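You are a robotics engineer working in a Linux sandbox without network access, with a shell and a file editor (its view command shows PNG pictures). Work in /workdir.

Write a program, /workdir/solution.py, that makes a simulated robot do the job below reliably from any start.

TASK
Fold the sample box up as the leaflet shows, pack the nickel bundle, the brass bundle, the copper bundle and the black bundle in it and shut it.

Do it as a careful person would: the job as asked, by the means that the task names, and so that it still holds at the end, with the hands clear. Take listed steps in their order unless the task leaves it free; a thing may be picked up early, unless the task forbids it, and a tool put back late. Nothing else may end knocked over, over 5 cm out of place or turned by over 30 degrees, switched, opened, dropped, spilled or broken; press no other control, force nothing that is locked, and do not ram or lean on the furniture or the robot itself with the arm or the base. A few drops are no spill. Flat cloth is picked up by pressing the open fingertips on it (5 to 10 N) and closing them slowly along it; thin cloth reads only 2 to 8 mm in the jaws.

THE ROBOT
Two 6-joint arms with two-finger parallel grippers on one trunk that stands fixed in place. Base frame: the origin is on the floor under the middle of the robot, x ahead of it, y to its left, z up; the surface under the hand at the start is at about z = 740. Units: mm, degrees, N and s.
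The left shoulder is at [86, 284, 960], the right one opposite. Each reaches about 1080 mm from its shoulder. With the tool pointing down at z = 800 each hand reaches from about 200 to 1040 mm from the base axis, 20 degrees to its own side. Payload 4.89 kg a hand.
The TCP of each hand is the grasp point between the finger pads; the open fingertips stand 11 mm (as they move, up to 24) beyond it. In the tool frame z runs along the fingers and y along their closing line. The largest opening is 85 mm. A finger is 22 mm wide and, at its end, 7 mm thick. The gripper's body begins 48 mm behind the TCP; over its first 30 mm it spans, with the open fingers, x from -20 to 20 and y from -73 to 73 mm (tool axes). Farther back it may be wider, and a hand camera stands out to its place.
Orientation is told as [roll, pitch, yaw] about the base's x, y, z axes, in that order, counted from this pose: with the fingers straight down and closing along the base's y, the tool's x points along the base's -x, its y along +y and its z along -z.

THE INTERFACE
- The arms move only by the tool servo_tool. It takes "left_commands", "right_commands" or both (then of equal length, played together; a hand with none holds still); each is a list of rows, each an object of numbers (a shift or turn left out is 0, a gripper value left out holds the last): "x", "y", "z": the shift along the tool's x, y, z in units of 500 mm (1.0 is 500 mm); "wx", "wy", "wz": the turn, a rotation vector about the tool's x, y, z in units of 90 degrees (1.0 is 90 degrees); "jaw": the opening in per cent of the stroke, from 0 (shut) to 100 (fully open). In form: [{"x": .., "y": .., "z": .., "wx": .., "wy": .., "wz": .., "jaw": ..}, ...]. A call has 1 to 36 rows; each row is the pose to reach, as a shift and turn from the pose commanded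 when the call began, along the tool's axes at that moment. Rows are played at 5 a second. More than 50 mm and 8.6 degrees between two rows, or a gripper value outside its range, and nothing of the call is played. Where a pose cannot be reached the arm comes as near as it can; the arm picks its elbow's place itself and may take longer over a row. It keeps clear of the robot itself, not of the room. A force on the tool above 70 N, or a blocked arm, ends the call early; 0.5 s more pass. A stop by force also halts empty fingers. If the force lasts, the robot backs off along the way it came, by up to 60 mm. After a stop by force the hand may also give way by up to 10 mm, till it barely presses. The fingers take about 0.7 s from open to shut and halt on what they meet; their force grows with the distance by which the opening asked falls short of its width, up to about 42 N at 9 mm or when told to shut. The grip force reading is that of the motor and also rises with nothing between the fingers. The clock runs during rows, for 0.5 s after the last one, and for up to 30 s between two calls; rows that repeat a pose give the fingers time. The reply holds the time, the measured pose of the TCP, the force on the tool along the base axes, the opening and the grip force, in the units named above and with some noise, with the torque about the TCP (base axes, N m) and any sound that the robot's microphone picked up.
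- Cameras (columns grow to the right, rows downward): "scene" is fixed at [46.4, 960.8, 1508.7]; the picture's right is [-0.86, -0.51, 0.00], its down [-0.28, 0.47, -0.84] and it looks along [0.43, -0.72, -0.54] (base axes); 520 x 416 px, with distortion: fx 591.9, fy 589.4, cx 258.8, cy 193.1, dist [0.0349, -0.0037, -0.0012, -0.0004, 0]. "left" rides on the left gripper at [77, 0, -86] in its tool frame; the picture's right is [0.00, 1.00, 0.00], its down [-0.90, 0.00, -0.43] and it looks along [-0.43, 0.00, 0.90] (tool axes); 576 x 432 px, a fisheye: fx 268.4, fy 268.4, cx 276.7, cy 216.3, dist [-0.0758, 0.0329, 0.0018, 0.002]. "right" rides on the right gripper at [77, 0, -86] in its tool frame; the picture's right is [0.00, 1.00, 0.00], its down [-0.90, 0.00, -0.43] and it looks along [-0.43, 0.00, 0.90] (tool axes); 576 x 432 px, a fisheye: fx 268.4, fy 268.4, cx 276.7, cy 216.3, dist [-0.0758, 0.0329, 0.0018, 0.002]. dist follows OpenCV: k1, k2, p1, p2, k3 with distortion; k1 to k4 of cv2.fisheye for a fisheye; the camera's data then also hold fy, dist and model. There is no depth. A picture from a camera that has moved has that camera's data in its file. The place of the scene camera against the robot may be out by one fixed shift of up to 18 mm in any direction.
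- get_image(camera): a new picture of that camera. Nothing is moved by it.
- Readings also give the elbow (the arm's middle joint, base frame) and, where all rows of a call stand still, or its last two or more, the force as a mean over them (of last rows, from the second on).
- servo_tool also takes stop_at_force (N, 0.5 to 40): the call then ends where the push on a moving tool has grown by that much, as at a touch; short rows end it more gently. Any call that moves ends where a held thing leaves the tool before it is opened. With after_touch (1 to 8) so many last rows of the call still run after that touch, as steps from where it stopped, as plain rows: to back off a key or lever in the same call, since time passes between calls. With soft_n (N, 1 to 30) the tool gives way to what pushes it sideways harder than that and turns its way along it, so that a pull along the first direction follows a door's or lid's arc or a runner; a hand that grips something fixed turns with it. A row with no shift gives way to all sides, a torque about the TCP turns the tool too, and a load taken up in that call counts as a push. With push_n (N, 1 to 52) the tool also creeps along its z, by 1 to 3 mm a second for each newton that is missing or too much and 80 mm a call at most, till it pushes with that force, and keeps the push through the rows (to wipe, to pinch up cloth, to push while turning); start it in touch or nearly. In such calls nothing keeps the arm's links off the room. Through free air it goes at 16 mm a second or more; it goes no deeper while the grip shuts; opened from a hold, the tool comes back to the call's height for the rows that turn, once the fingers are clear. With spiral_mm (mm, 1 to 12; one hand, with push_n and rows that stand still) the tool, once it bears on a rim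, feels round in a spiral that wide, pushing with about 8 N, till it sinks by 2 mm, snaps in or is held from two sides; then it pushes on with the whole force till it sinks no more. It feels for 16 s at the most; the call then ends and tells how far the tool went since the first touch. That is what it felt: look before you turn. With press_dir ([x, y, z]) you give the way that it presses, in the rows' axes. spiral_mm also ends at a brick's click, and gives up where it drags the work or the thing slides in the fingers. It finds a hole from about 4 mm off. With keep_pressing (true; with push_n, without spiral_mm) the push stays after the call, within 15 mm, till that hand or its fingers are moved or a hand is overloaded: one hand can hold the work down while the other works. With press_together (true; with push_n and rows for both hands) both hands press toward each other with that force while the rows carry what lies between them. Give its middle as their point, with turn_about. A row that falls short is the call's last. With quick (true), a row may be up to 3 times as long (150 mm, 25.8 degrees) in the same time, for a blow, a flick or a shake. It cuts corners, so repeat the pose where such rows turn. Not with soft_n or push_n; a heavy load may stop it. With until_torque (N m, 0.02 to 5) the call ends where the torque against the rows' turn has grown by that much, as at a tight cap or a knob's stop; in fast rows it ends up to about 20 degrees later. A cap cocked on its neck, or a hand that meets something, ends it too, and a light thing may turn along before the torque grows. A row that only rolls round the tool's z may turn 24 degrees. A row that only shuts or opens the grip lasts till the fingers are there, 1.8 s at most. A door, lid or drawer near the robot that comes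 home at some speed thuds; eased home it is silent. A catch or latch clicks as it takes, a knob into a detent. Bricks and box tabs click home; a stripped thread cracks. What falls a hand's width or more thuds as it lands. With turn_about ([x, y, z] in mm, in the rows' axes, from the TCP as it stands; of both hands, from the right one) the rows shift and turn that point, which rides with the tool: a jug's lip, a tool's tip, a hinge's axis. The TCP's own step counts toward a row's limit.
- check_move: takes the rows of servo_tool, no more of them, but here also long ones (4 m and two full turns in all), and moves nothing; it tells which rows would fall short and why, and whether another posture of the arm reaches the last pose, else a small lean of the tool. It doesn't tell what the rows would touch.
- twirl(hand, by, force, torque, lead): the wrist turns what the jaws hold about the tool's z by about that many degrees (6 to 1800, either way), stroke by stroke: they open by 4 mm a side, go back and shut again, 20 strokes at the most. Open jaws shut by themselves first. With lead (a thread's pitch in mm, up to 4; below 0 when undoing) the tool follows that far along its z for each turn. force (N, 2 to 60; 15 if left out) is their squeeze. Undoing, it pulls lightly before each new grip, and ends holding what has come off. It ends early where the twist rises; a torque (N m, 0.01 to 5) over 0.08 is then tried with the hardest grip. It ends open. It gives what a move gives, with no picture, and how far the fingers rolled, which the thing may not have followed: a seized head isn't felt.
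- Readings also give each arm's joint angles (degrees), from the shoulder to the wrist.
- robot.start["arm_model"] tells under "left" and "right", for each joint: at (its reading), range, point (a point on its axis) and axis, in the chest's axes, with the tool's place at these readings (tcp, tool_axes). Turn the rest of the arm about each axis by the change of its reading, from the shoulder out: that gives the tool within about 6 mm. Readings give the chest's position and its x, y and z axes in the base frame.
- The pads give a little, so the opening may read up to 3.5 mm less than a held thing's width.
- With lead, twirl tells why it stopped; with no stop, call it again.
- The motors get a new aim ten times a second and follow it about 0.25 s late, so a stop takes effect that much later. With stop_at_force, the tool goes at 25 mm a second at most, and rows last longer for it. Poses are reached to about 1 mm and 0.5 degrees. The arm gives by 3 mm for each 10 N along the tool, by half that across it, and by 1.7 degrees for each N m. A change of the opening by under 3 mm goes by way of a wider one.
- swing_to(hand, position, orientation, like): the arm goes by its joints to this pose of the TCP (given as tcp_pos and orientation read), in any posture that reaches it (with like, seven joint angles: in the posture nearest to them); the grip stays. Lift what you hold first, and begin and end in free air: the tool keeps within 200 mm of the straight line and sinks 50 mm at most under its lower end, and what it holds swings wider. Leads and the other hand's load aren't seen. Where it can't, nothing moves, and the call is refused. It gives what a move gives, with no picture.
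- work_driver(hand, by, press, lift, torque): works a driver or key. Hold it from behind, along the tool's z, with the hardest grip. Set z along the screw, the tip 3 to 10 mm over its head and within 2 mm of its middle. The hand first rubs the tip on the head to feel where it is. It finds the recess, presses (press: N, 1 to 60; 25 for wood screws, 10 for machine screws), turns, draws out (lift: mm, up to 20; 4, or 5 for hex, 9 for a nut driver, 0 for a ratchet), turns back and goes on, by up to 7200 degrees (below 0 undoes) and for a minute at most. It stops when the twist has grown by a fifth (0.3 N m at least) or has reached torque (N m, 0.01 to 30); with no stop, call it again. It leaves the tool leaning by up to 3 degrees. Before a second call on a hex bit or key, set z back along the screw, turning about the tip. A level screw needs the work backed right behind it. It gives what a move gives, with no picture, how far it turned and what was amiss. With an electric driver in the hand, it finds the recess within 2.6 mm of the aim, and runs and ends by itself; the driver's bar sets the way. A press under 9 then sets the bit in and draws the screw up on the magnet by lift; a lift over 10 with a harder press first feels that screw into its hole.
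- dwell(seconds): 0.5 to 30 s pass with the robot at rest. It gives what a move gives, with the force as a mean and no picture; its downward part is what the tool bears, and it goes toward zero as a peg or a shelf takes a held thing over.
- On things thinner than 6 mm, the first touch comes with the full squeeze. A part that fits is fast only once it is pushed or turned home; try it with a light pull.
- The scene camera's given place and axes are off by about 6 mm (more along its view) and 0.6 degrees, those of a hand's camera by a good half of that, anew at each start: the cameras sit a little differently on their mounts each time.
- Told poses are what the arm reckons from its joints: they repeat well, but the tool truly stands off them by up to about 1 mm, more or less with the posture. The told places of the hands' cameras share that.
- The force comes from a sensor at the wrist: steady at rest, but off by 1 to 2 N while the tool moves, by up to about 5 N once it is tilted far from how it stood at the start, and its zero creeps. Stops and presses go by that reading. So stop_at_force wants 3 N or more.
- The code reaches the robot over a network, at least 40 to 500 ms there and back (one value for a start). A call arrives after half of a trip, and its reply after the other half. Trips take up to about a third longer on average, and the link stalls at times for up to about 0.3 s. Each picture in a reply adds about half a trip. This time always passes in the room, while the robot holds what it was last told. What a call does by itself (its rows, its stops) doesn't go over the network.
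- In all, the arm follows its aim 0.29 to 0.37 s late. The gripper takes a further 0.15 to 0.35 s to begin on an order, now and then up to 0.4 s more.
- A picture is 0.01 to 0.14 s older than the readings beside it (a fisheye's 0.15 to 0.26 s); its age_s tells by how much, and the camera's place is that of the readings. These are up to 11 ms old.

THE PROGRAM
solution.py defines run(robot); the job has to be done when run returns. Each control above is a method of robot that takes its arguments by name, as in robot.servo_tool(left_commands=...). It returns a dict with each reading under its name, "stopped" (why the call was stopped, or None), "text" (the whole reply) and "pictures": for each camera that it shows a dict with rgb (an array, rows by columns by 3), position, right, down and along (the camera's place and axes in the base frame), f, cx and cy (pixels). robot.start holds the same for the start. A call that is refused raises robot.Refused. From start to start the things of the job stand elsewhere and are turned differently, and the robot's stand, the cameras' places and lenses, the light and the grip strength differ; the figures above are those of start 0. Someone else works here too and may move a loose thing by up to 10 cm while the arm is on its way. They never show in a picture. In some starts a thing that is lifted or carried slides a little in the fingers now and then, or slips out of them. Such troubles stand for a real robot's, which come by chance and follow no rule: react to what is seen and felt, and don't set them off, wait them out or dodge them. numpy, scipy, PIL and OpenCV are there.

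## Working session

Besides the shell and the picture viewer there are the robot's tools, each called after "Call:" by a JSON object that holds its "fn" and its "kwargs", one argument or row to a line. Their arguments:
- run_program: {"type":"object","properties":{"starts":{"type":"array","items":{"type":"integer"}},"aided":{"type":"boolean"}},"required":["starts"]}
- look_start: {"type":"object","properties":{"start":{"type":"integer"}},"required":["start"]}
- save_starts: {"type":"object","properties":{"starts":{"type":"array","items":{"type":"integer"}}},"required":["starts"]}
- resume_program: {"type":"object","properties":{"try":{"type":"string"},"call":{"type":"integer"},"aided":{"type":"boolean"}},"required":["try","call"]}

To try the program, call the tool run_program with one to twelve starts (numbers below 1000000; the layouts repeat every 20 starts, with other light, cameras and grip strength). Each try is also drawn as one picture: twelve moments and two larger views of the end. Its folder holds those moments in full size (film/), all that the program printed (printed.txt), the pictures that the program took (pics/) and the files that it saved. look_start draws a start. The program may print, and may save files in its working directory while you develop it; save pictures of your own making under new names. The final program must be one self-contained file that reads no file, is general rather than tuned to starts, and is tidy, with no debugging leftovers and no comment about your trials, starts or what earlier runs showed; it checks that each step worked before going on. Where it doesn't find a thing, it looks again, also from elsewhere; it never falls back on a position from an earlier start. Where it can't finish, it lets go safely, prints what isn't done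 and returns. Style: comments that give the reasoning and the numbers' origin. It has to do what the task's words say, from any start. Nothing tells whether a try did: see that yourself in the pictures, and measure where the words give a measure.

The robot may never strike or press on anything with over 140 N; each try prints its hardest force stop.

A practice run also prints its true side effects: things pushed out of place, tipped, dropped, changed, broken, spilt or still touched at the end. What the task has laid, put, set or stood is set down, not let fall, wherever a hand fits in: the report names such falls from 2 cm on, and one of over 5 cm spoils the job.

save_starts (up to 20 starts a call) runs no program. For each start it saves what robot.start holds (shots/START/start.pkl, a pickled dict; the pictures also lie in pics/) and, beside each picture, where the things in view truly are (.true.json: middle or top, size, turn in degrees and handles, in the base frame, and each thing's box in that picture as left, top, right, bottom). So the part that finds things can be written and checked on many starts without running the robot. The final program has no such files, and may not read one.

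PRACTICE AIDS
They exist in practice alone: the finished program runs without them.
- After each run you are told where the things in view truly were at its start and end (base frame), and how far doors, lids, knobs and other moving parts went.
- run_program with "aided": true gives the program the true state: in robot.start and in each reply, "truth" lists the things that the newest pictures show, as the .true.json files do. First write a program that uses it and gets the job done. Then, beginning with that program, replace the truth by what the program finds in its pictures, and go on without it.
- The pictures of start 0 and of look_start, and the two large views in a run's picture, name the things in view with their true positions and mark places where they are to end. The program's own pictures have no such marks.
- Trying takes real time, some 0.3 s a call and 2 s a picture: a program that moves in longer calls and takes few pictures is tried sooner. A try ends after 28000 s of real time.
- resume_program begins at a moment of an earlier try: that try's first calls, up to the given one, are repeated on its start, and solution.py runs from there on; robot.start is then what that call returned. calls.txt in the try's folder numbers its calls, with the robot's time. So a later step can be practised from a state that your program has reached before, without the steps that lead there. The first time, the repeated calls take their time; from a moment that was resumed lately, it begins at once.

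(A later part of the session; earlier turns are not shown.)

```bash
cd /workdir; cat src/b_vision.py
```

```text
# ---------------------------------------------------------------------------------------------------
# Seeing
# ---------------------------------------------------------------------------------------------------
LENS = np.array([77.0, 0.0, -86.0])  # a hand camera's place in the tool frame
SHUT = 23.5                          # how far the shut fingertips stand beyond the TCP


def gripper_covers(p, opening):
    """Whether points (tool frame) lie within the gripper's outline, with 5 mm to spare.

    From the fingertips back it widens by 0.65 mm a side for each mm, up to the body's 73 mm.
    """
    behind = SHUT + 5 - p[..., 2]
    return (behind > 0) & (abs(p[..., 1]) < np.minimum(opening / 2 + 12 + 0.65 * behind, 80))


# Corners of a hull round a whole hand, from the fingertips by the body and the camera to the wrist (tool frame).
HAND_HULL = np.array([(x, y * sign, z) for xs, y, z in (((-14, 14), 12, 27), ((-22, 22), 75, -45), ((-40, 105), 40, -85),
                                                        ((-55, 55), 55, -290)) for x in xs for sign in (-1, 1)])


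class View:
    """One picture of a hand camera, with the camera's place put right by its calibration."""

    def __init__(self, picture, hand, poses, opening, correction):
        self.picture, self.hand, self.tool, self.opening = picture, hand, poses[hand][1], opening
        self.other_hand = next(at + HAND_HULL @ axes.T for name, (at, axes, _) in poses.items() if name != hand)
        self.mount(correction)

    def mount(self, correction):
        """The correction is a shift (mm) and a turn (degrees) in the camera's own axes."""
        told = np.array([self.picture[k] for k in ("right", "down", "along")], float)
        self.eye = np.asarray(self.picture["position"], float) + correction[:3] @ told
        self.axes = Rotation.from_rotvec(np.radians(correction[3:])).as_matrix() @ told

    def flatten(self, grid, height=0.0):
        """The picture laid on a level plane, and where it shows the scene, not a hand or the lens's rim."""
        rays = grid.points(height) - self.eye
        x, y, z = np.moveaxis(rays @ self.axes.T, -1, 0)
        r = np.hypot(x, y) + 1e-9
        angle = np.arctan2(r, z)
        scale = angle * (1 + sum(k * angle ** (2 * i + 2) for i, k in enumerate(self.picture["dist"]))) / r
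        u = (self.picture["cx"] + self.picture["f"] * x * scale).astype(np.float32)
        v = (self.picture["cy"] + self.picture["fy"] * y * scale).astype(np.float32)
        rgb = np.asarray(self.picture["rgb"], np.float32)
        seen = (angle < 1.04) & (u > 1) & (u < rgb.shape[1] - 2) & (v > 1) & (v < rgb.shape[0] - 2)
        own = rays @ self.tool
        for face in (20, -11):  # the planes of the gripper's face toward the camera and of the fingers' far one
            steps = (face - LENS[0]) / np.minimum(own[..., :1], -1e-6)
            seen &= ~gripper_covers(LENS + own * steps, self.opening)
        seen &= grid.draw([cv2.convexHull(np.float32(self.cast(self.other_hand, height)))[:, 0]]) == 0
        return cv2.remap(rgb, u, v, cv2.INTER_LINEAR), seen

    def cast(self, points, height=0.0):
        """Where the lines of sight through these points meet a level plane."""
        rays = points - self.eye
        return (self.eye + rays * (TABLE + height - self.eye[2]) / np.minimum(rays[..., 2:], -1))[..., :2]


class Grid:
    """A square raster on the table, centred on a point."""

    def __init__(self, middle, half, cell):
        self.cell, self.size = cell, 2 * int(half / cell) + 1
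        self.corner = np.asarray(middle[:2], float) - cell * (self.size // 2)

    def points(self, height):
        x, y = np.meshgrid(*(start + self.cell * np.arange(self.size) for start in self.corner))
        return np.stack([x, y, np.full(x.shape, TABLE + height)], -1)

    def read(self, image, xy):
        at = ((xy - self.corner) / self.cell).astype(np.float32).reshape(len(xy), -1, 2)
        values = cv2.remap(np.asarray(image, np.float32), at[..., 0], at[..., 1], cv2.INTER_LINEAR)
        return values.reshape(xy.shape[:-1] + image.shape[2:])

    def draw(self, polygons):
        mask = np.zeros((self.size, self.size), np.uint8)
        for polygon in polygons:
            cv2.fillPoly(mask, [np.round((polygon - self.corner) / self.cell * 8).astype(np.int32)], 1, shift=3)
        return mask.astype(np.float32)


def warmth(rgb):
    """log(red / blue): about 0.5 higher on the tan card than on the grey table, in light and in shade."""
    return np.log((rgb[..., 0] + 6) / (rgb[..., 2] + 6))


def silhouette(view, box, grid):
    return grid.draw(view.cast(box.point(corners + normal * face))
                     for corners, normal in box.panels().values() for face in (-CARD / 2, CARD / 2))


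def search_box(view, box, within, headings):
    """The coarse place of the box: where its silhouette is most warm inside and cool just outside."""
    cell, half = 4.0, 340
    scene, small = Grid(box.place, half + within, cell), Grid(box.place, half, cell)
    rgb, seen = view.flatten(scene)
    warm = warmth(rgb)
    # Clipping keeps things that are far warmer than card (brass, a yellow cloth) from counting for more.
    cool = np.percentile(warm[seen], 25)
    warm = np.where(seen, np.clip(warm - cool, 0.1, 0.45), 0.27).astype(np.float32) - 0.27
    best = (-np.inf, None)
    for heading in headings:
        mask = silhouette(view, box.changed([*box.place[:2], heading]), small)
        rim = mask - cv2.GaussianBlur(mask, (0, 0), 12 / cell)
        scores = cv2.matchTemplate(warm, rim, cv2.TM_CCORR) / abs(rim).sum()
        _, score, _, at = cv2.minMaxLoc(scores)
        if score > best[0]:
            best = score, [*(box.place[:2] + cell * (np.array(at) - len(scores) // 2)), heading]
    return best[1]


class Edges:
    """The card's outline in one view, found by looking across the model's silhouette."""

    def __init__(self, view, box, names, span):
        self.view = view
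        grid = Grid(box.point((0, 55, 0)), 300, 1.0)
        rgb, seen = view.flatten(grid)
        points, along, outward = self.samples(box, names)
        spot = view.cast(box.point(points))
        tangent = unit(view.cast(box.point(points + along)) - spot)
        normal = tangent @ [[0, 1], [-1, 0]]
        normal *= np.sign(np.sum(normal * (view.cast(box.point(points + outward)) - spot), 1))[:, None]
        steps = np.arange(-span - 4, span + 4.1, 0.5)
        line = spot[:, None] + normal[:, None] * steps[:, None]
        mask = grid.read(silhouette(view, box, grid), line)
        usable = ((mask[:, steps > 2.4].max(1) < 0.5) & (mask[:, (steps < -2) & (steps > -6)].min(1) > 0.5)
                  & (grid.read(seen, line).min(1) > 0.9))
        # Red minus blue mixes linearly in a blurred edge, so its steepest fall is the edge's place.
        profile = grid.read(rgb, line)
        fall = -np.gradient(cv2.GaussianBlur(profile[..., 0] - profile[..., 2], (9, 1), 1.5), axis=1)
        peak, rows = fall[:, 8:-8].argmax(1) + 8, np.arange(len(points))
        before, at, after = (fall[rows, peak + k] for k in (-1, 0, 1))
        offset = steps[peak] + 0.5 * np.clip((after - before) / (2 * (2 * at - before - after) + 1e-9), -1, 1)
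        found = usable & (warmth(profile[rows, peak - 7]) - warmth(profile[rows, peak + 7]) > 0.2)
        hits = np.c_[spot + normal * offset[:, None], np.full(len(spot), TABLE)]
        self.expected = usable.sum()
        self.points, self.along = points[found], along[found]
        self.rays = unit(hits[found] - view.eye) @ view.axes.T  # camera frame, so a calibration can move them

    def samples(self, box, names):
        """Points 5 mm apart on the panels' rims, each on the face that bounds the card from this eye."""
        eye, rows = box.local(self.view.eye), []
        for name, (corners, normal) in box.panels().items():
            if name not in names:
                continue
            for a, b in zip(corners, np.roll(corners, -1, 0)):
                along, length = unit(b - a), np.linalg.norm(b - a)
                out = np.cross(along, normal)
                out *= np.sign(out @ (a - corners.mean(0)))
                for p in a + along * np.arange(4, length - 3.9, 5)[:, None]:
                    face = -np.sign((eye - p) @ normal) * np.sign((eye - p) @ out)
                    rows.append((p + normal * face * CARD / 2, along, out))
        return np.array(rows).transpose(1, 0, 2)

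    def misses(self, box):
        """By how many mm each line of sight passes its edge of the model."""
        across = unit(np.cross(box.vector(self.along), self.rays @ self.view.axes))
        return np.sum((box.point(self.points) - self.view.eye) * across, 1)


def fit_box(views, box, names=PANELS, corrections=None):
    """Refine the box's place on the edges of the named panels; with `corrections`, the cameras too.

    Returns the box and the share of the expected edge points that lie within 1.5 mm of the model.
    """
    hands = sorted(corrections or ())

    def misses(values):
        for view in views if hands else ():
            view.mount(values[3:].reshape(-1, 6)[hands.index(view.hand)])
        trial.place = values[:3]
        # Weak pulls: the box toward where it was, the cameras toward their told mounts (4 mm, 0.4 degrees).
        pulls = np.r_[(values[:3] - box.place) * 0.05, values[3:] * np.tile([0.15] * 3 + [1.5] * 3, len(hands))]
        return np.concatenate([e.misses(trial) for e in edges] + [pulls])

    trial, values = box.changed(), np.concatenate([box.place] + [corrections[hand] for hand in hands])
    for span, tolerance in ((12, 2.0), (6, 1.0), (3, 0.6)):
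        edges = [Edges(view, trial, names, span) for view in views]
        values = least_squares(misses, values, loss="cauchy", f_scale=tolerance).x
        left = misses(values)[:-len(values)]
    for hand, correction in zip(hands, values[3:].reshape(-1, 6)):
        corrections[hand] = correction
    return trial, np.sum(abs(left) < 1.5) / max(40, sum(e.expected for e in edges))


def measure_bend(view, box, name, angles):
    """The bend of one crease at which the model's silhouette covers most card and least table."""
    grid = Grid(box.point((0, 55, 0)), 330, 1.5)
    rgb, seen = view.flatten(grid)
    warm = warmth(rgb)
    round_about = cv2.dilate(silhouette(view, box, grid), np.ones((41, 41))) > silhouette(view, box, grid)
    vote = np.clip((warm - np.percentile(warm[seen & round_about], 35) - 0.25) / 0.12, -1, 1) * seen
    scores = np.array([np.sum(vote * silhouette(view, box.changed(bend={name: a}), grid)) for a in angles])
    # Where the panel hides in front of other card, a run of angles scores alike: take its middle.
    return float(np.median(np.asarray(angles)[scores >= scores.max() - 8]))


BUNDLES = ("nickel", "brass", "copper", "black")
BUNDLE = np.array([86.0, 17.0, 18.0])  # length, width, height; a white band 34 mm long goes round the middle


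def bundle_zones(grid, tone, poses):
    """Mean tones of 5 x 3 zones laid on each (x, y, heading): the band, the ends and the table round them."""
    spread = np.array([(a, b) for a in (-1, -0.4, 0.4, 1) for b in (-1, 0, 1)])
    zones = np.array([[a, b] + spread * [length, 6.5 if b == 0 else 4]
                      for a, length in ((-51, 4), (-33, 8), (0, 15), (33, 8), (51, 4)) for b in (-17, 0, 17)])
    along, across = spoke(poses[:, 2]).T[:, None, None], spoke(poses[:, 2] + 90).T[:, None, None]
    points = poses[:, None, None, :2] + along * zones[..., :1] + across * zones[..., 1:]
    return grid.read(tone, points).mean(2).reshape(-1, 5, 3, 3)


def bundle_contrast(zones):
    """Is greatest at the pose where the zones' borders lie on the bundle's."""
    white, ends = zones.min(-1), zones[:, 1:4:2, 1]
    band = 2 * white[:, 2, 1] - white[:, 2, ::2].mean(1) - white[:, 1:4:2, 1].mean(1)
    flanks = abs(zones[:, 1:4:2, ::2] - ends[:, :, None]).max(-1).reshape(-1, 4)
    return 0.4 * band + np.sort(flanks, axis=1)[:, :3].mean(1) + 0.3 * abs(zones[:, ::4, 1] - ends).max(-1).mean(1)


def bundle_likeness(zones):
    """How much one pose's zones look like each of the four bundles, from 0 to 1."""
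    around = np.vstack([zones[:, 0], zones[:, 2], zones[::4, 1]])
    unlike = np.sort(abs(around - around[:, None]).max(-1), axis=1)
    commonest = unlike[:, :6].sum(1).argmin()
    table = around[commonest]
    band, ends = zones[2, 1] - table, zones[1:4:2, 1] - table
    # A corner of the leaflet is as white beside the "band" as in it; only dark ends make up for that.
    apart = band.min() - (zones[2, ::2] - table).min(1).max() + 2 * max(0, -ends.max())
    evidence = np.clip([(band.min() - 0.08) / 0.2,                  # the band is lighter than the table
                        (band.min() - ends.min(1).max()) / 0.2,     # and than the ends
                        (apart - 0.05) / 0.25,
                        (abs(ends).max(1).min() - 0.08) / 0.15,     # both ends differ from the table
                        (1 - abs(ends[0] - ends[1]).max()) / 0.6], 0, 1)  # but not from each other
    # Plain table has to lie round it: in 9 of the 12 zones for grey nickel, in fewer for the striking metals.
    alone = np.clip([(0.35 - unlike[commonest, :count].mean()) / 0.2 for count in (9, 7, 7, 6)], 0, 1)
    alone[0] *= np.clip((zones[1:4:2, 1:2, 0] - zones[1:4:2, ::2, 0]).min() / 0.2, 0, 1)  # lighter than all four flanks
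    # The metals by their ends' tone against the table: red over green, green over blue, lightness.
    red, green, blue = ends.mean(0)
    looks = np.array([red - green, green - blue, np.clip(green, -0.35, 0.3)])
    misfit = (looks - [[0.03, 0.08, 0.3], [0.2, 0.85, 0.15], [0.52, 0.45, 0], [0, 0, -0.35]]) * [2.5, 1.3, 1.5]
    return evidence.prod() * alone * np.exp(-np.sum(misfit ** 2, axis=1))


def find_bundles(views, middle, radius):
    """The bundles on the table near a point, as {name: (x, y, heading)}.

    On the plane at half its height a bundle's picture is centred on it from wherever it is seen.
    """
    grid, found = Grid(middle, radius + 70, 1.5), []
    points = grid.points(0)[..., :2]
    nearby = np.stack(np.meshgrid(np.arange(-8, 9, 2), np.arange(-8, 9, 2), np.arange(0, 180, 5)), -1).reshape(-1, 3)
    for view in views:
        rgb, seen = view.flatten(grid, BUNDLE[2] / 2)
        tone = np.log(cv2.GaussianBlur(rgb, (0, 0), 1) + 12)
        white = tone.min(-1)
        blobs = cv2.GaussianBlur(white, (0, 0), 5) - cv2.GaussianBlur(white, (0, 0), 14)
        peaks = (blobs > 0.04) & (blobs == cv2.dilate(blobs, np.ones((13, 13))))
        peaks &= cv2.erode(np.uint8(seen), np.ones((15, 15))) > 0
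        for spot in points[peaks & (np.linalg.norm(points - middle[:2], axis=-1) < radius)]:
            poses = nearby + [*spot, 0]
            zones = bundle_zones(grid, tone, poses)
            contrast = bundle_contrast(zones)
            best = contrast.argmax()
            poses[:, 2] = poses[best, 2] + wrap(2 * (poses[:, 2] - poses[best, 2])) / 2
            place = np.average(poses, axis=0, weights=np.maximum(contrast - contrast[best] + 0.06, 0))
            steepness = unit(view.eye - [*spot, TABLE])[2]  # the view from most nearly above counts most
            found.append((place, bundle_likeness(zones[best]) * steepness))
    places, gains = [], []
    for place, gain in sorted(found, key=lambda f: -f[1].max()):
        if all(np.linalg.norm(place[:2] - other[:2]) > 20 for other in places):
            places.append(place)
            gains.append(gain)
    gains = np.reshape(gains, (-1, len(BUNDLES)))
    return {BUNDLES[b]: places[p] for p, b in zip(*linear_sum_assignment(-gains)) if gains[p, b] > 0.15}
```

```bash
cd /workdir; cat src/c_rig.py src/d_plan.py
```

```text
# ---------------------------------------------------------------------------------------------------
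# Moving. A pose is (TCP, tool axes as columns, opening in mm or None to leave the fingers as they are).
# ---------------------------------------------------------------------------------------------------
STROKE = 85.0
STIFFNESS = 2.8                 # N for each mm by which an arm is held off its aim
LEVEL = np.diag([-1.0, 1.0, -1.0])  # the tool's axes at orientation [0, 0, 0]


class Hitch(Exception):
    """Something is not as this try at a step expects: look again and start the step anew."""


def tool(fingers, camera):
    """Tool axes from the way the fingers point and the side that the camera is on."""
    z = unit(fingers)
    x = unit(np.asarray(camera, float) - z * (z @ np.asarray(camera, float)))
    return np.column_stack([x, np.cross(z, x), z])


def tip_pose(tip, axes, opening=0.0):
    """The pose that puts the middle between the fingertips here.

    The fingers swing on 57.5 mm links, so the tips stand 23.5 mm beyond the TCP shut and 11 mm open.
    """
    reach = SHUT - 57.2 + np.sqrt(57.5 ** 2 - (opening / 2 - 5.5) ** 2)
    return np.asarray(tip, float) - axes[:, 2] * reach, axes, opening


def camera_pose(eye, camera, tilt):
    """The pose that puts the camera here, on that side of the hand, with the fingers tilted toward it."""
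    axes = tool(-UP + np.tan(np.radians(tilt)) * unit(camera), camera)
    return np.asarray(eye, float) - axes @ LENS, axes, 0.0


def shifted(pose, by):
    return (pose[0] + by, *pose[1:])


def line(start, end, step):
    """Rows from one pose to the next, `step` mm and at most 8 degrees apart."""
    twist = Rotation.from_matrix(start[1].T @ end[1]).as_rotvec()
    count = int(max(np.linalg.norm(end[0] - start[0]) / step, np.degrees(np.linalg.norm(twist)) / 8)) + 1
    return [(start[0] + (end[0] - start[0]) * t, start[1] @ Rotation.from_rotvec(twist * t).as_matrix(), end[2])
            for t in np.arange(1, count + 1) / count]


def from_shoulder(hand, point):
    """A point as (ahead, inward) from the upright axis that the arm stands on, at x = 60, y = +-420."""
    return np.stack([point[..., 0] - 60, 420 - SIDE[hand] * point[..., 1]], -1)


def last_joint(hand, pose):
    """How far the last joint is turned at a pose. The wrist lies 242 mm behind the TCP, 134 mm inward of the arm's plane."""
    position, axes = pose[:2]
    ahead, inward = from_shoulder(hand, position - 242 * axes[:, 2])
    pan = np.degrees(np.arctan2(inward, ahead) - np.arcsin(134 / max(np.hypot(ahead, inward), 200)))
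    zero = np.cross([*spoke(90 - SIDE[hand] * pan), 0], axes[:, 2])  # where the tool's x points at a reading of 0
    return np.degrees(np.arctan2(zero @ axes[:, 1], zero @ axes[:, 0]))


def within_roll(hand, pose):
    """Roll the tool just enough to keep the last joint 15 degrees short of its ends, at +-175."""
    angle = last_joint(hand, pose)
    return pose[0], pose[1] @ turn(UP, angle - np.clip(angle, -160, 160)), pose[2]


def tilt_and_heading(hand, pose):
    """Split the tool's axes into a tilt and a heading that the last joint reaches without wrapping round."""
    fingers = pose[1][:, 2]
    tilt = np.cross(-UP, fingers) / np.sinc(np.arccos(min(1.0, -fingers[2])) / np.pi)
    level = Rotation.from_rotvec(-tilt).as_matrix() @ pose[1] @ LEVEL
    joint = last_joint(hand, pose)
    return tilt, joint + wrap(np.degrees(np.arctan2(level[1, 0], level[0, 0])) - joint)


class Rig:
    """The robot, driven by poses in the base frame."""

    def __init__(self, robot):
        self.robot, self.reading, self.clicks = robot, robot.start, 0
        self.aim = {hand: self.pose(hand) for hand in SIDE}
        self.corrections = {hand: np.zeros(6) for hand in SIDE}

    def call(self, control, **arguments):
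        self.reading = getattr(self.robot, control)(**arguments)
        self.clicks += sum(text.count("click") for text in self.reading["text"].split("\n") if text.startswith("heard"))

    def pose(self, hand):
        axes = Rotation.from_euler("xyz", self.reading[hand + "_orientation"], degrees=True).as_matrix() @ LEVEL
        return np.array(self.reading[hand + "_tcp_pos"], float), axes, None

    def tip(self, hand):
        position, axes, _ = self.pose(hand)
        return position - tip_pose((0, 0, 0), axes, self.opening(hand))[0]

    def force(self, hand):
        return np.array(self.reading[hand + "_contact_force"], float)

    def opening(self, hand):
        return float(np.clip(self.reading[hand + "_opening"], 0, STROKE))

    def row(self, hand, pose):
        position, axes, _ = self.aim[hand]
        shift = axes.T @ (pose[0] - position) / 500
        twist = Rotation.from_matrix(axes.T @ pose[1]).as_rotvec() / (np.pi / 2)
        row = dict(zip(("x", "y", "z", "wx", "wy", "wz"), map(float, (*shift, *twist))))
        if pose[2] is not None:
            row["jaw"] = float(np.clip(pose[2] / STROKE * 100, 0, 100))
        return row

    def play(self, paths, carrying=False, **options):
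        """Play rows for one hand or both. Returns True if they ended at a touch that was asked for."""
        while True:
            count = max(map(len, paths.values()))
            if count == 0:
                return False
            paths = {hand: path + path[-1:] * (count - len(path)) for hand, path in paths.items()}
            self.call("servo_tool", **options, **{hand + "_commands": [self.row(hand, pose) for pose in path[:36]]
                                                  for hand, path in paths.items()})
            why = self.reading["stopped"]
            for hand, path in paths.items():
                self.aim[hand] = self.pose(hand) if why else (*path[:36][-1][:2], None)
            if "out of reach" in self.reading["text"]:
                for hand in paths:
                    if np.linalg.norm(self.pose(hand)[0] - self.aim[hand][0]) > 8:
                        raise Hitch(f"the {hand} hand cannot reach where it has to go")
            if not why:
                paths = {hand: path[36:] for hand, path in paths.items()}
            elif "left the tool" in why and not carrying:
                # Open fingers that stop pressing on card are taken for a lost load: go on from that row.
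                row = min(int(re.search(r"row (\d+)", why).group(1)), count) - 1
                paths = {hand: line(self.aim[hand], path[row], 10) + path[row + 1:] for hand, path in paths.items()}
            elif "as much as was asked" in why:
                return True
            else:
                raise Hitch(why)

    def move(self, hand, *poses, step=25, **options):
        rows, last = [], self.aim[hand]
        for pose in poses:
            rows += line(last, pose, step)
            last = pose
        return self.play({hand: rows}, **options)

    def grip(self, hand, opening):
        self.play({hand: [(*self.aim[hand][:2], opening)]})

    def wait(self, seconds):
        self.call("dwell", seconds=seconds)

    def route(self, hand, goal, height, detour):
        """Rows through free air: up till the tips are `height` over the table, across, and down to the goal.

        The way across bulges by `detour` toward the arm's own side, to pass the other hand.
        """
        def raised(pose):
            return shifted(pose, UP * max(0.0, TABLE + height - (pose[0] + SHUT * pose[1][:, 2])[2]))

        start, end = raised(self.aim[hand]), raised(goal)
        (tilt, heading), (end_tilt, end_heading) = tilt_and_heading(hand, start), tilt_and_heading(hand, end)
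        degrees = np.hypot(end_heading - heading, np.degrees(np.linalg.norm(end_tilt - tilt)))
        count = int(max((np.linalg.norm(end[0] - start[0]) + 2 * detour) / 44, degrees / 7.8)) + 1
        stops = [start] + [
            (start[0] + (end[0] - start[0]) * t + [0, SIDE[hand] * detour * np.sin(np.pi * t), 0],
             Rotation.from_rotvec(tilt + (end_tilt - tilt) * t).as_matrix()
             @ turn(UP, heading + (end_heading - heading) * t) @ LEVEL, goal[2])
            for t in np.arange(1, count + 1) / count] + [goal]
        rows, last = [], self.aim[hand]
        for pose in stops:
            if not rows or pose is not goal or np.any(goal[0] != end[0]):
                rows += line(last, pose, 48)
            last = pose
        return rows

    def travel(self, goals, height=110, detour=0, **options):
        """Take hands through free air to their goals."""
        self.play({hand: self.route(hand, goal, height, detour) for hand, goal in goals.items()}, **options)
        for hand in goals:
            # A touch or a press leaves the arm's own aim slightly off ours; in free air the reading tells it.
            if np.linalg.norm(self.pose(hand)[0] - self.aim[hand][0]) > 1.3:
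                self.aim[hand] = self.pose(hand)

    def look(self, hand):
        picture = self.robot.get_image(camera=hand)["pictures"][hand]
        return View(picture, hand, {h: self.pose(h) for h in SIDE}, self.opening(hand), self.corrections[hand])


# ---------------------------------------------------------------------------------------------------
# Choosing where the blank should lie
# ---------------------------------------------------------------------------------------------------
def patch(x_from, x_to, y_from, y_to):
    """The rim of a rectangle, as points about 8 mm apart."""
    return rim([(x_from, y_from), (x_to, y_from), (x_to, y_to), (x_from, y_to)])


def rim(outline):
    outline = np.asarray(outline, float)
    return np.vstack([np.linspace(a, b, int(np.linalg.norm(b - a) / 8) + 2)
                      for a, b in zip(outline, np.roll(outline, -1, 0))])


# What the two halves of the folding need, in the box's frame: the patches of table that card or a finger
# covers (a finger takes 29 mm beyond the edge that it lifts), and where each arm's wrist has to go.
TRAY_NEEDS = {"room": np.vstack([patch(-149, -76, -14, 44), patch(-125, 120, -128, 128), patch(-72, 72, -163, -69),
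                                 patch(-14, 14, -189, -160)]),
              "front": [(0, -170), (115, -105), (38, -230), (38, -296)], "rear": [(145, 30), (115, 105), (0, 162)]}
LID_NEEDS = {"room": np.vstack([patch(-137, -72, 168, 214), patch(-122, 108, 100, 225), patch(-60, 60, 240, 276),
                                patch(-14, 14, 276, 305), patch(-100, 80, -72, 100)]),
             "front": [(0, -130)], "rear": [(126, 200), (83, 245), (60, 264), (0, 295), (-30, 350), (-30, 410)]}


def spare_reach(box, hand, wrists):
    """A wrist meets the trunk nearer than x = 180, and its own arm's base within 280 mm of that arm's axis."""
    wrists = box.point(np.c_[wrists, np.zeros(len(wrists))])
    return min(wrists[:, 0].min() - 180, np.linalg.norm(from_shoulder(hand, wrists), axis=1).min() - 280)


def spare_room(box, bundles, room):
    """The least gap between these points of the table and a bundle."""
    spots = box.point(np.c_[room, np.zeros(len(room))])[:, :2]
    beyond = np.array([abs((spots - b[:2]) @ np.column_stack([spoke(b[2]), spoke(b[2] + 90)])) - BUNDLE[:2] / 2
                       for b in bundles.values()]).reshape(-1, 2)
    return np.min(np.linalg.norm(np.maximum(beyond, 0), axis=1) + np.minimum(beyond.max(1), 0), initial=99)


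def choose_place(box, bundles, needs, hands):
    """The nearest place at which no bundle is in the fingers' way and both arms reach all that they must."""
    def cost(move):
        there, halfway = box.changed(box.place + move), box.changed(box.place + move / 2)
        reach = min(spare_reach(there, hand, needs[role]) for role, hand in hands.items())
        return (np.hypot(*move[:2]) / 20 + abs(move[2]) / 14 + 1.5 * np.any(move) + max(0, 18 - reach) ** 2 / 16
                + max(0, 18 - spare_room(there, bundles, needs["room"])) ** 2 / 16
                + max(0, min(4, now) - spare_room(halfway, bundles, needs["room"])) ** 2 / 12)

    # The blank may already overhang the table's near edge, so it comes 24 mm nearer at the most.
    now = spare_room(box, bundles, needs["room"])
    moves = np.stack(np.meshgrid(np.arange(-24, 49, 12), np.arange(-84, 85, 14), np.arange(-32, 33, 4)), -1)
    return box.place + min(moves.reshape(-1, 3), key=cost)
```

```bash
cd /workdir; sed -n 1,330p src/e_job.py
```

```text
# ---------------------------------------------------------------------------------------------------
# The job
# ---------------------------------------------------------------------------------------------------
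SPRING_BACK = 0.585  # a crease held bent for some seconds comes to rest at this share of that bend
LID_PARTS = ("back wall", "lid", "flap", "near wing", "far wing")
FRONT_PARTS = ("front wall", "wall top", "inner wall")
TRAY = ("near side", "far side", "front wall", "wall top")
LATCHED = {"front wall": 89, "wall top": 80, "inner wall": 100, "near side": 89, "far side": 89}


class Job:
    def __init__(self, robot):
        self.rig = Rig(robot)
        self.box = self.front = self.rear = None
        self.landmarks = set(PANELS)  # panels whose bend is known well enough to place the box by
        self.flanks = list(FLANKS)    # in the order in which the sides are folded
        self.needs = None             # what the folding in hand asks of the box's place
        self.pinned = None            # (hand, Y) while a hand holds the blank down
        self.bundles = {}             # where those lie that are still to be packed
        self.packed = []

    def steps(self):
        """The leaflet's steps with the packing before the last, as (what it does, method, arguments)."""
        return [("find the blank and the bundles", self.survey),
                ("fold one side up", self.fold_side, 0),
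                ("slide the blank to where there is room", self.make_room, TRAY_NEEDS),
                ("fold the other side up", self.fold_side, 1),
                ("turn the back ears in", self.fold_ears, "back"),
                ("turn the front ears in", self.fold_ears, "front"),
                ("stand the sides upright", self.straighten_sides),
                ("crease the inner wall", self.crease_inner_wall),
                ("raise the front wall", self.raise_front_wall),
                ("roll the front wall over and latch it", self.latch_front_wall),
                ("slide the box to where there is room", self.make_room, LID_NEEDS),
                ("fold the near wing in", self.fold_wing, "near"),
                ("fold the far wing in", self.fold_wing, "far"),
                ("crease the flap", self.crease_flap),
                ("raise the back wall", self.raise_back_wall),
                *((f"pack the {name} bundle", self.pack, name) for name in BUNDLES),
                ("shut the lid", self.shut_lid)]

    def attempt(self, step, *arguments):
        """Do a step. After a hitch: let go, see where everything is by now, and begin the step again."""
        for tries in range(1, 5):
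            try:
                if tries > 1 and step != self.survey:
                    self.take_stock()
                    if self.needs:
                        self.make_room(self.needs)
                return step(*arguments)
            except Hitch as hitch:
                self.withdraw()
                if tries == 4:
                    raise Unfinished(str(hitch)) from hitch

    # ----- poses in the box's frame

    def finger(self, tip, fingers=(0, 0, -1), camera=(1, 0, 0), opening=0.0):
        return tip_pose(self.box.point(tip), tool(self.box.vector(fingers), self.box.vector(camera)), opening)

    def straddle(self, first, second, x=0.0):
        """Open fingers whose tips' inner edges are at two (Y, Z) points, the first nearer the front."""
        first, second = np.asarray(first, float), np.asarray(second, float)
        across = second - first
        return self.finger((x, *(first + second) / 2), (0, across[1], -across[0]), opening=np.linalg.norm(across))

    def outward(self, hand):
        return 1 if hand == self.rear else -1

    def park(self, *hands, height=200):
        self.rig.travel({hand: (np.array([380, SIDE[hand] * 520, TABLE + 290]), LEVEL, 0.0) for hand in hands}, height)

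    # ----- looking

    def overview(self, x=400):
        """Both cameras 510 mm over the table, where each sees all of it."""
        self.rig.travel({hand: camera_pose((x, SIDE[hand] * 200, TABLE + 510), (-1, 0, 0), 0) for hand in SIDE}, 250)
        return [self.rig.look(hand) for hand in SIDE]

    def survey(self):
        """Find the flat blank, and use it to calibrate the hand cameras, whose mounts are some 4 mm out."""
        rig = self.rig
        for x in (400, 460, 340):
            views = self.overview(x)
            places = [search_box(view, Box((420, 0, 90)), 280, range(0, 360, 4)) for view in views]
            box, share = max((fit_box(views, Box(place), corrections=dict(rig.corrections)) for place in places),
                             key=lambda fit: fit[1])
            if share > 0.6:
                break
        else:
            raise Hitch("the blank is not to be seen")
        self.box = box
        self.rear, self.front = ("left", "right") if box.handed < 0 else ("right", "left")
        self.park(self.front)
        for hand in (self.rear, self.front):
            # Seen with the camera on three sides of the hand, an error of the mount and of the blank part ways.
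            for heading in (75, 0, -75):
                camera = np.array([*spoke(180 + SIDE[hand] * heading), 0])
                rig.travel({hand: camera_pose(box.point((0, 55, 300)) - 70 * camera, camera, 20)})
                views.append(rig.look(hand))
            if hand == self.rear:
                self.park(hand)
        self.box, share = fit_box(views, box, corrections=rig.corrections)
        if share < 0.75:
            raise Hitch("the views of the blank do not agree")
        self.list_bundles(views[:2])

    def list_bundles(self, views):
        self.bundles.update({name: place for name, place in find_bundles(views, np.array([520, 0]), 400).items()
                             if name not in self.packed})

    def take_stock(self, x=400):
        """Look over the whole table again: somebody may have moved the box or a bundle."""
        views = self.overview(x)
        self.list_bundles(views)
        self.locate(views[0] if self.box.place[1] > 0 else views[1])
        self.park(*SIDE)

    def locate(self, view):
        """Update the box's place from a view, searching round if somebody has moved it. Returns whether found."""
        box, share = fit_box([view], self.box, self.landmarks)
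        if share < 0.5:
            place = search_box(view, self.box, 130, self.box.place[2] + np.arange(-44, 45, 4))
            place = search_box(view, self.box.changed(place), 20, place[2] + np.arange(-6, 7, 2))
            box, share = max((box, share), fit_box([view], self.box.changed(place), self.landmarks), key=lambda f: f[1])
        if share > 0.35:
            self.box = box
        return share > 0.35

    def inspect(self, hand, y, height=110):
        """Look down on the box from over a place on its length, and update where it is."""
        for x, further, z in ((-40, 0, 270), (10, 40, 330)):
            eye = self.box.point((x, y + further * self.outward(hand), z))
            self.rig.travel({hand: camera_pose(eye, self.box.vector((1, 0, 0)), 15)}, height)
            view = self.rig.look(hand)
            if self.locate(view):
                return view
        raise Hitch("the box is not to be seen")

    def measure(self, view, name, low=0, high=112):
        self.box.bend[name] = measure_bend(view, self.box, name, np.arange(low, high + 1, 2))
        return self.box.bend[name]

    # ----- holding the blank down

    def pin(self, hand, y, lean):
        """Press a leaning finger on the blank, then have the other hand look at how it lies.

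        The lean keeps the gripper out of the other hand's way. 36 N holds against a 15 N push on an edge.
        """
        other = self.front if hand == self.rear else self.rear
        if self.pinned != (hand, y):
            self.unpin()
            out = self.outward(hand)
            self.stand_back(other)

            def at(z):
                return self.finger((0, y, z), (0, -out * lean, -1), (0, out, 0))

            place = self.box.place
            self.rig.travel({hand: at(110)})
            self.rig.move(hand, at(60))
            if self.rig.move(hand, at(11), stop_at_force=6):
                self.rig.move(hand, at(110))
                self.inspect(hand, y + 60 * out)
                raise Hitch("the holding finger met something on its way down")
            self.pinned = hand, y
            pose = at(7)
            self.rig.move(hand, pose)
            self.rig.play({hand: [pose] * 6}, push_n=36, keep_pressing=True,
                          press_dir=[float(v) for v in pose[1].T @ -UP])
            self.rig.aim[hand] = self.rig.pose(hand)
            view = self.inspect(other, y - 105 * out)
            if np.linalg.norm((self.box.place - place)[:2]) > 10:
                raise Hitch("the box was moved before it was held")
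        return other

    def unpin(self):
        if self.pinned:
            hand, self.pinned = self.pinned[0], None
            self.rig.move(hand, shifted(self.rig.aim[hand], 20 * UP), step=10)
            self.rig.aim[hand] = self.rig.pose(hand)
            self.rig.move(hand, shifted(self.rig.aim[hand], 100 * UP), step=40)

    def stand_back(self, hand):
        """Get a free hand out of the way, to its own end of the box."""
        out = self.outward(hand)
        if out * self.box.local(self.rig.tip(hand))[1] < 230:
            tip = self.box.point((0, 280 * out, 220))
            tip[0] = max(tip[0], 400)
            self.rig.travel({hand: tip_pose(tip, LEVEL)})

    def withdraw(self):
        """Let go of everything and lift both hands clear, the one that holds the blank down last."""
        holder = self.pinned and self.pinned[0]
        for hand in sorted(SIDE, key=lambda h: h == holder):
            with contextlib.suppress(Hitch):
                if hand == holder:
                    self.unpin()
                self.rig.aim[hand] = pose = self.rig.pose(hand)
                if self.rig.opening(hand) > 1.5:
                    self.rig.grip(hand, min(STROKE, self.rig.opening(hand) + 20))
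                self.rig.move(hand, shifted(pose, UP * max(0, TABLE + 200 - self.rig.tip(hand)[2])), step=15)

    # ----- folding a panel that lies flat

    def lift_edge(self, hand, edge, out, radius, push, angle):
        """Lift a flat panel's edge by friction, as nothing gets under card that lies on the table.

        The side of the shut fingertips is pressed against the edge and swung up about the crease; a fresh
        crease takes some 7 N at the edge. Returns how far out from its expected place the edge was met.
        """
        rig = self.rig
        camera = out if out[1] else (1, 0, 0)

        def at(beyond, z):
            return self.finger(edge + out * (beyond + 11) + UP * z, camera=camera)

        def beyond(position):
            return (self.box.local(position) - edge) @ out - 11

        rig.travel({hand: at(7, 110)}, detour=60 if out[0] else 0)
        rig.move(hand, at(7, 28))
        idle, z = rig.force(hand), 0.9  # the tips just miss the table and cover 2 mm of the card's edge
        if rig.play({hand: [at(7, h) for h in (23, 18, 13, 8, 5, 3.5, 2.2, z)]}, stop_at_force=5):
            raise Hitch("something lies where the finger has to go down")
        depth = -0.7 * push / STIFFNESS
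        rig.move(hand, at(depth, z), step=3)
        for _ in range(6):
            felt = (rig.force(hand) - idle) @ self.box.vector(out)
            if felt > push - 1 or depth < -14:
                break
            depth -= (push + 0.5 - felt) / STIFFNESS
            rig.move(hand, at(depth, z), step=2)
        met = beyond(rig.pose(hand)[0])
        if felt < push / 2 or felt > 2 * push:
            rig.move(hand, at(9, z + 2))
            raise Hitch("the card's edge is not where it was seen")
        swing = radius + depth - met  # a smaller circle than the edge's keeps the push on
        rig.play({hand: [at(met - radius + swing * c, z + swing * s) for c, s in spoke(np.arange(5, angle + 1, 5)).T]})
        return met

    def fold(self, hand, name, along, length, peak, hold, aside=0, lean=0.0, push=14):
        """Bend a panel up to `peak` and hold it there, so that it takes a set.

        Card sticks to the pads, so the fingertip moves along the arc of the place that it touches.
        `aside` and `lean` take the finger toward its own side, away from the holding hand.
        """
        _, hinge, out, _ = PANELS[name]
        out = np.array([*out, 0.0])
        hinge, met = np.array([hinge[0], hinge[1] + along, 0.0]), 0.0
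        camera = out if out[1] else (1, 0, 0)

        def at(reach, z, share=1):
            tip = hinge + out * (reach + 11 + met) + [0, aside * share, z]
            return self.finger(tip, (0, -lean * np.clip(1 - reach / length, 0, 1), -1), camera)

        def on_face(angle, gap=CARD / 2):
            reach, z = (length - 12) * spoke(angle) + gap * spoke(angle - 90)
            return at(reach, z + CARD / 2)

        if self.box.bend[name] < 18:
            met = self.lift_edge(hand, hinge + out * length, out, length, push, 55)
            rows = line(self.rig.aim[hand], at(length + 9, 0.8 * length, 0), 10)
        else:
            self.rig.travel({hand: at(length + 9, 110)}, detour=60)
            rows = line(self.rig.aim[hand], at(length + 9, 0.8 * length), 25)
        # Let go, the panel stands at about 28 degrees: high enough to be pushed over from outside.
        rows += line(rows[-1], at(length + 5, 5), 10)
        rows += [at(length * c + CARD / 2, max(4, length * s - 11)) for c, s in spoke(np.arange(15, 91, 7.5)).T]
        if peak > 90:
            rows += [on_face(angle) for angle in np.linspace(97, peak, int((peak - 90) / 8) + 1)]
        self.rig.play({hand: rows})
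        self.rig.wait(hold)
        rows = [on_face(angle, 4) for angle in np.linspace(peak, 80, int((peak - 80) / 18) + 2)]
        clear = at(length * max(0.3, spoke(peak * SPRING_BACK)[0]) + 6, length - 12)
        rows += line(rows[-1], clear, 15)
        self.rig.play({hand: line(self.rig.aim[hand], rows[0], 15)[:-1] + rows + line(clear, shifted(clear, 80 * UP), 25)})
        self.box.bend[name] = peak * SPRING_BACK
        self.landmarks.discard(name)

    def crease(self, hand, name, rest, look_from, **how):
        """Fold a panel so that it stays at `rest`, and look whether it does."""
        self.fold(hand, name, peak=rest / SPRING_BACK + 4, **how)  # the arm gives by about 4 degrees
        if self.measure(self.inspect(hand, look_from), name) < rest - 14:
            raise Hitch(f"the {name} does not stay folded")

    # ----- the tray

    def fold_side(self, which):
        """The near side comes first, as no bundle lies there, unless it is too near the robot to be reached."""
        if which == 0:
            self.flanks = list(FLANKS)[::1 if spare_reach(self.box, self.rear, [(139, 30)]) > 0 else -1]
        flank = self.flanks[which]
        self.landmarks -= {f"{flank} front ear", f"{flank} back ear"}
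        hand = self.pin(self.front, -25, 0.65)
        self.crease(hand, f"{flank} side", 78, 80, along=0, length=43.5, hold=5, aside=30)

    def make_room(self, needs):
        """Slide the box, by the side that was folded first, to where the bundles and the trunk are out of the way."""
        self.needs, hand, rig = needs, self.rear, self.rig
        goal = choose_place(self.box, self.bundles, needs, {"front": self.front, "rear": self.rear})
        if np.all(goal == self.box.place):
            return
        self.unpin()
        self.stand_back(self.front)
        start, x = self.box.place, FLANKS[self.flanks[0]] * (76.5 + 24 * spoke(self.box.bend[f"{self.flanks[0]} side"])[0])

        def at(z, opening):
            return self.finger((x, 0, z), camera=(0, 1, 0), opening=opening)

        rig.travel({hand: at(110, 36)})
        rig.move(hand, at(55, 36))
        if rig.move(hand, at(20, 36), stop_at_force=5):
            raise Hitch("the fingers met the side instead of passing it")
        rig.grip(hand, 0)
        if rig.opening(hand) < 0.8:
            raise Hitch("the fingers missed the side")
        rows = []
        for self.box.place in np.linspace(start, goal, int(np.linalg.norm(goal - start) / 3) + 2):
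            rows.append(at(20, 0))
        rig.play({hand: rows})
        rig.grip(hand, 30)
        rig.move(hand, at(110, 30))
        self.inspect(hand, 60)
        if np.linalg.norm(self.box.place - goal) > 10:
            raise Hitch("the box did not slide as far as it had to")

    def fold_ears(self, end):
        """Swing both ears of one end round by 155 degrees, from which they spring back to square."""
```

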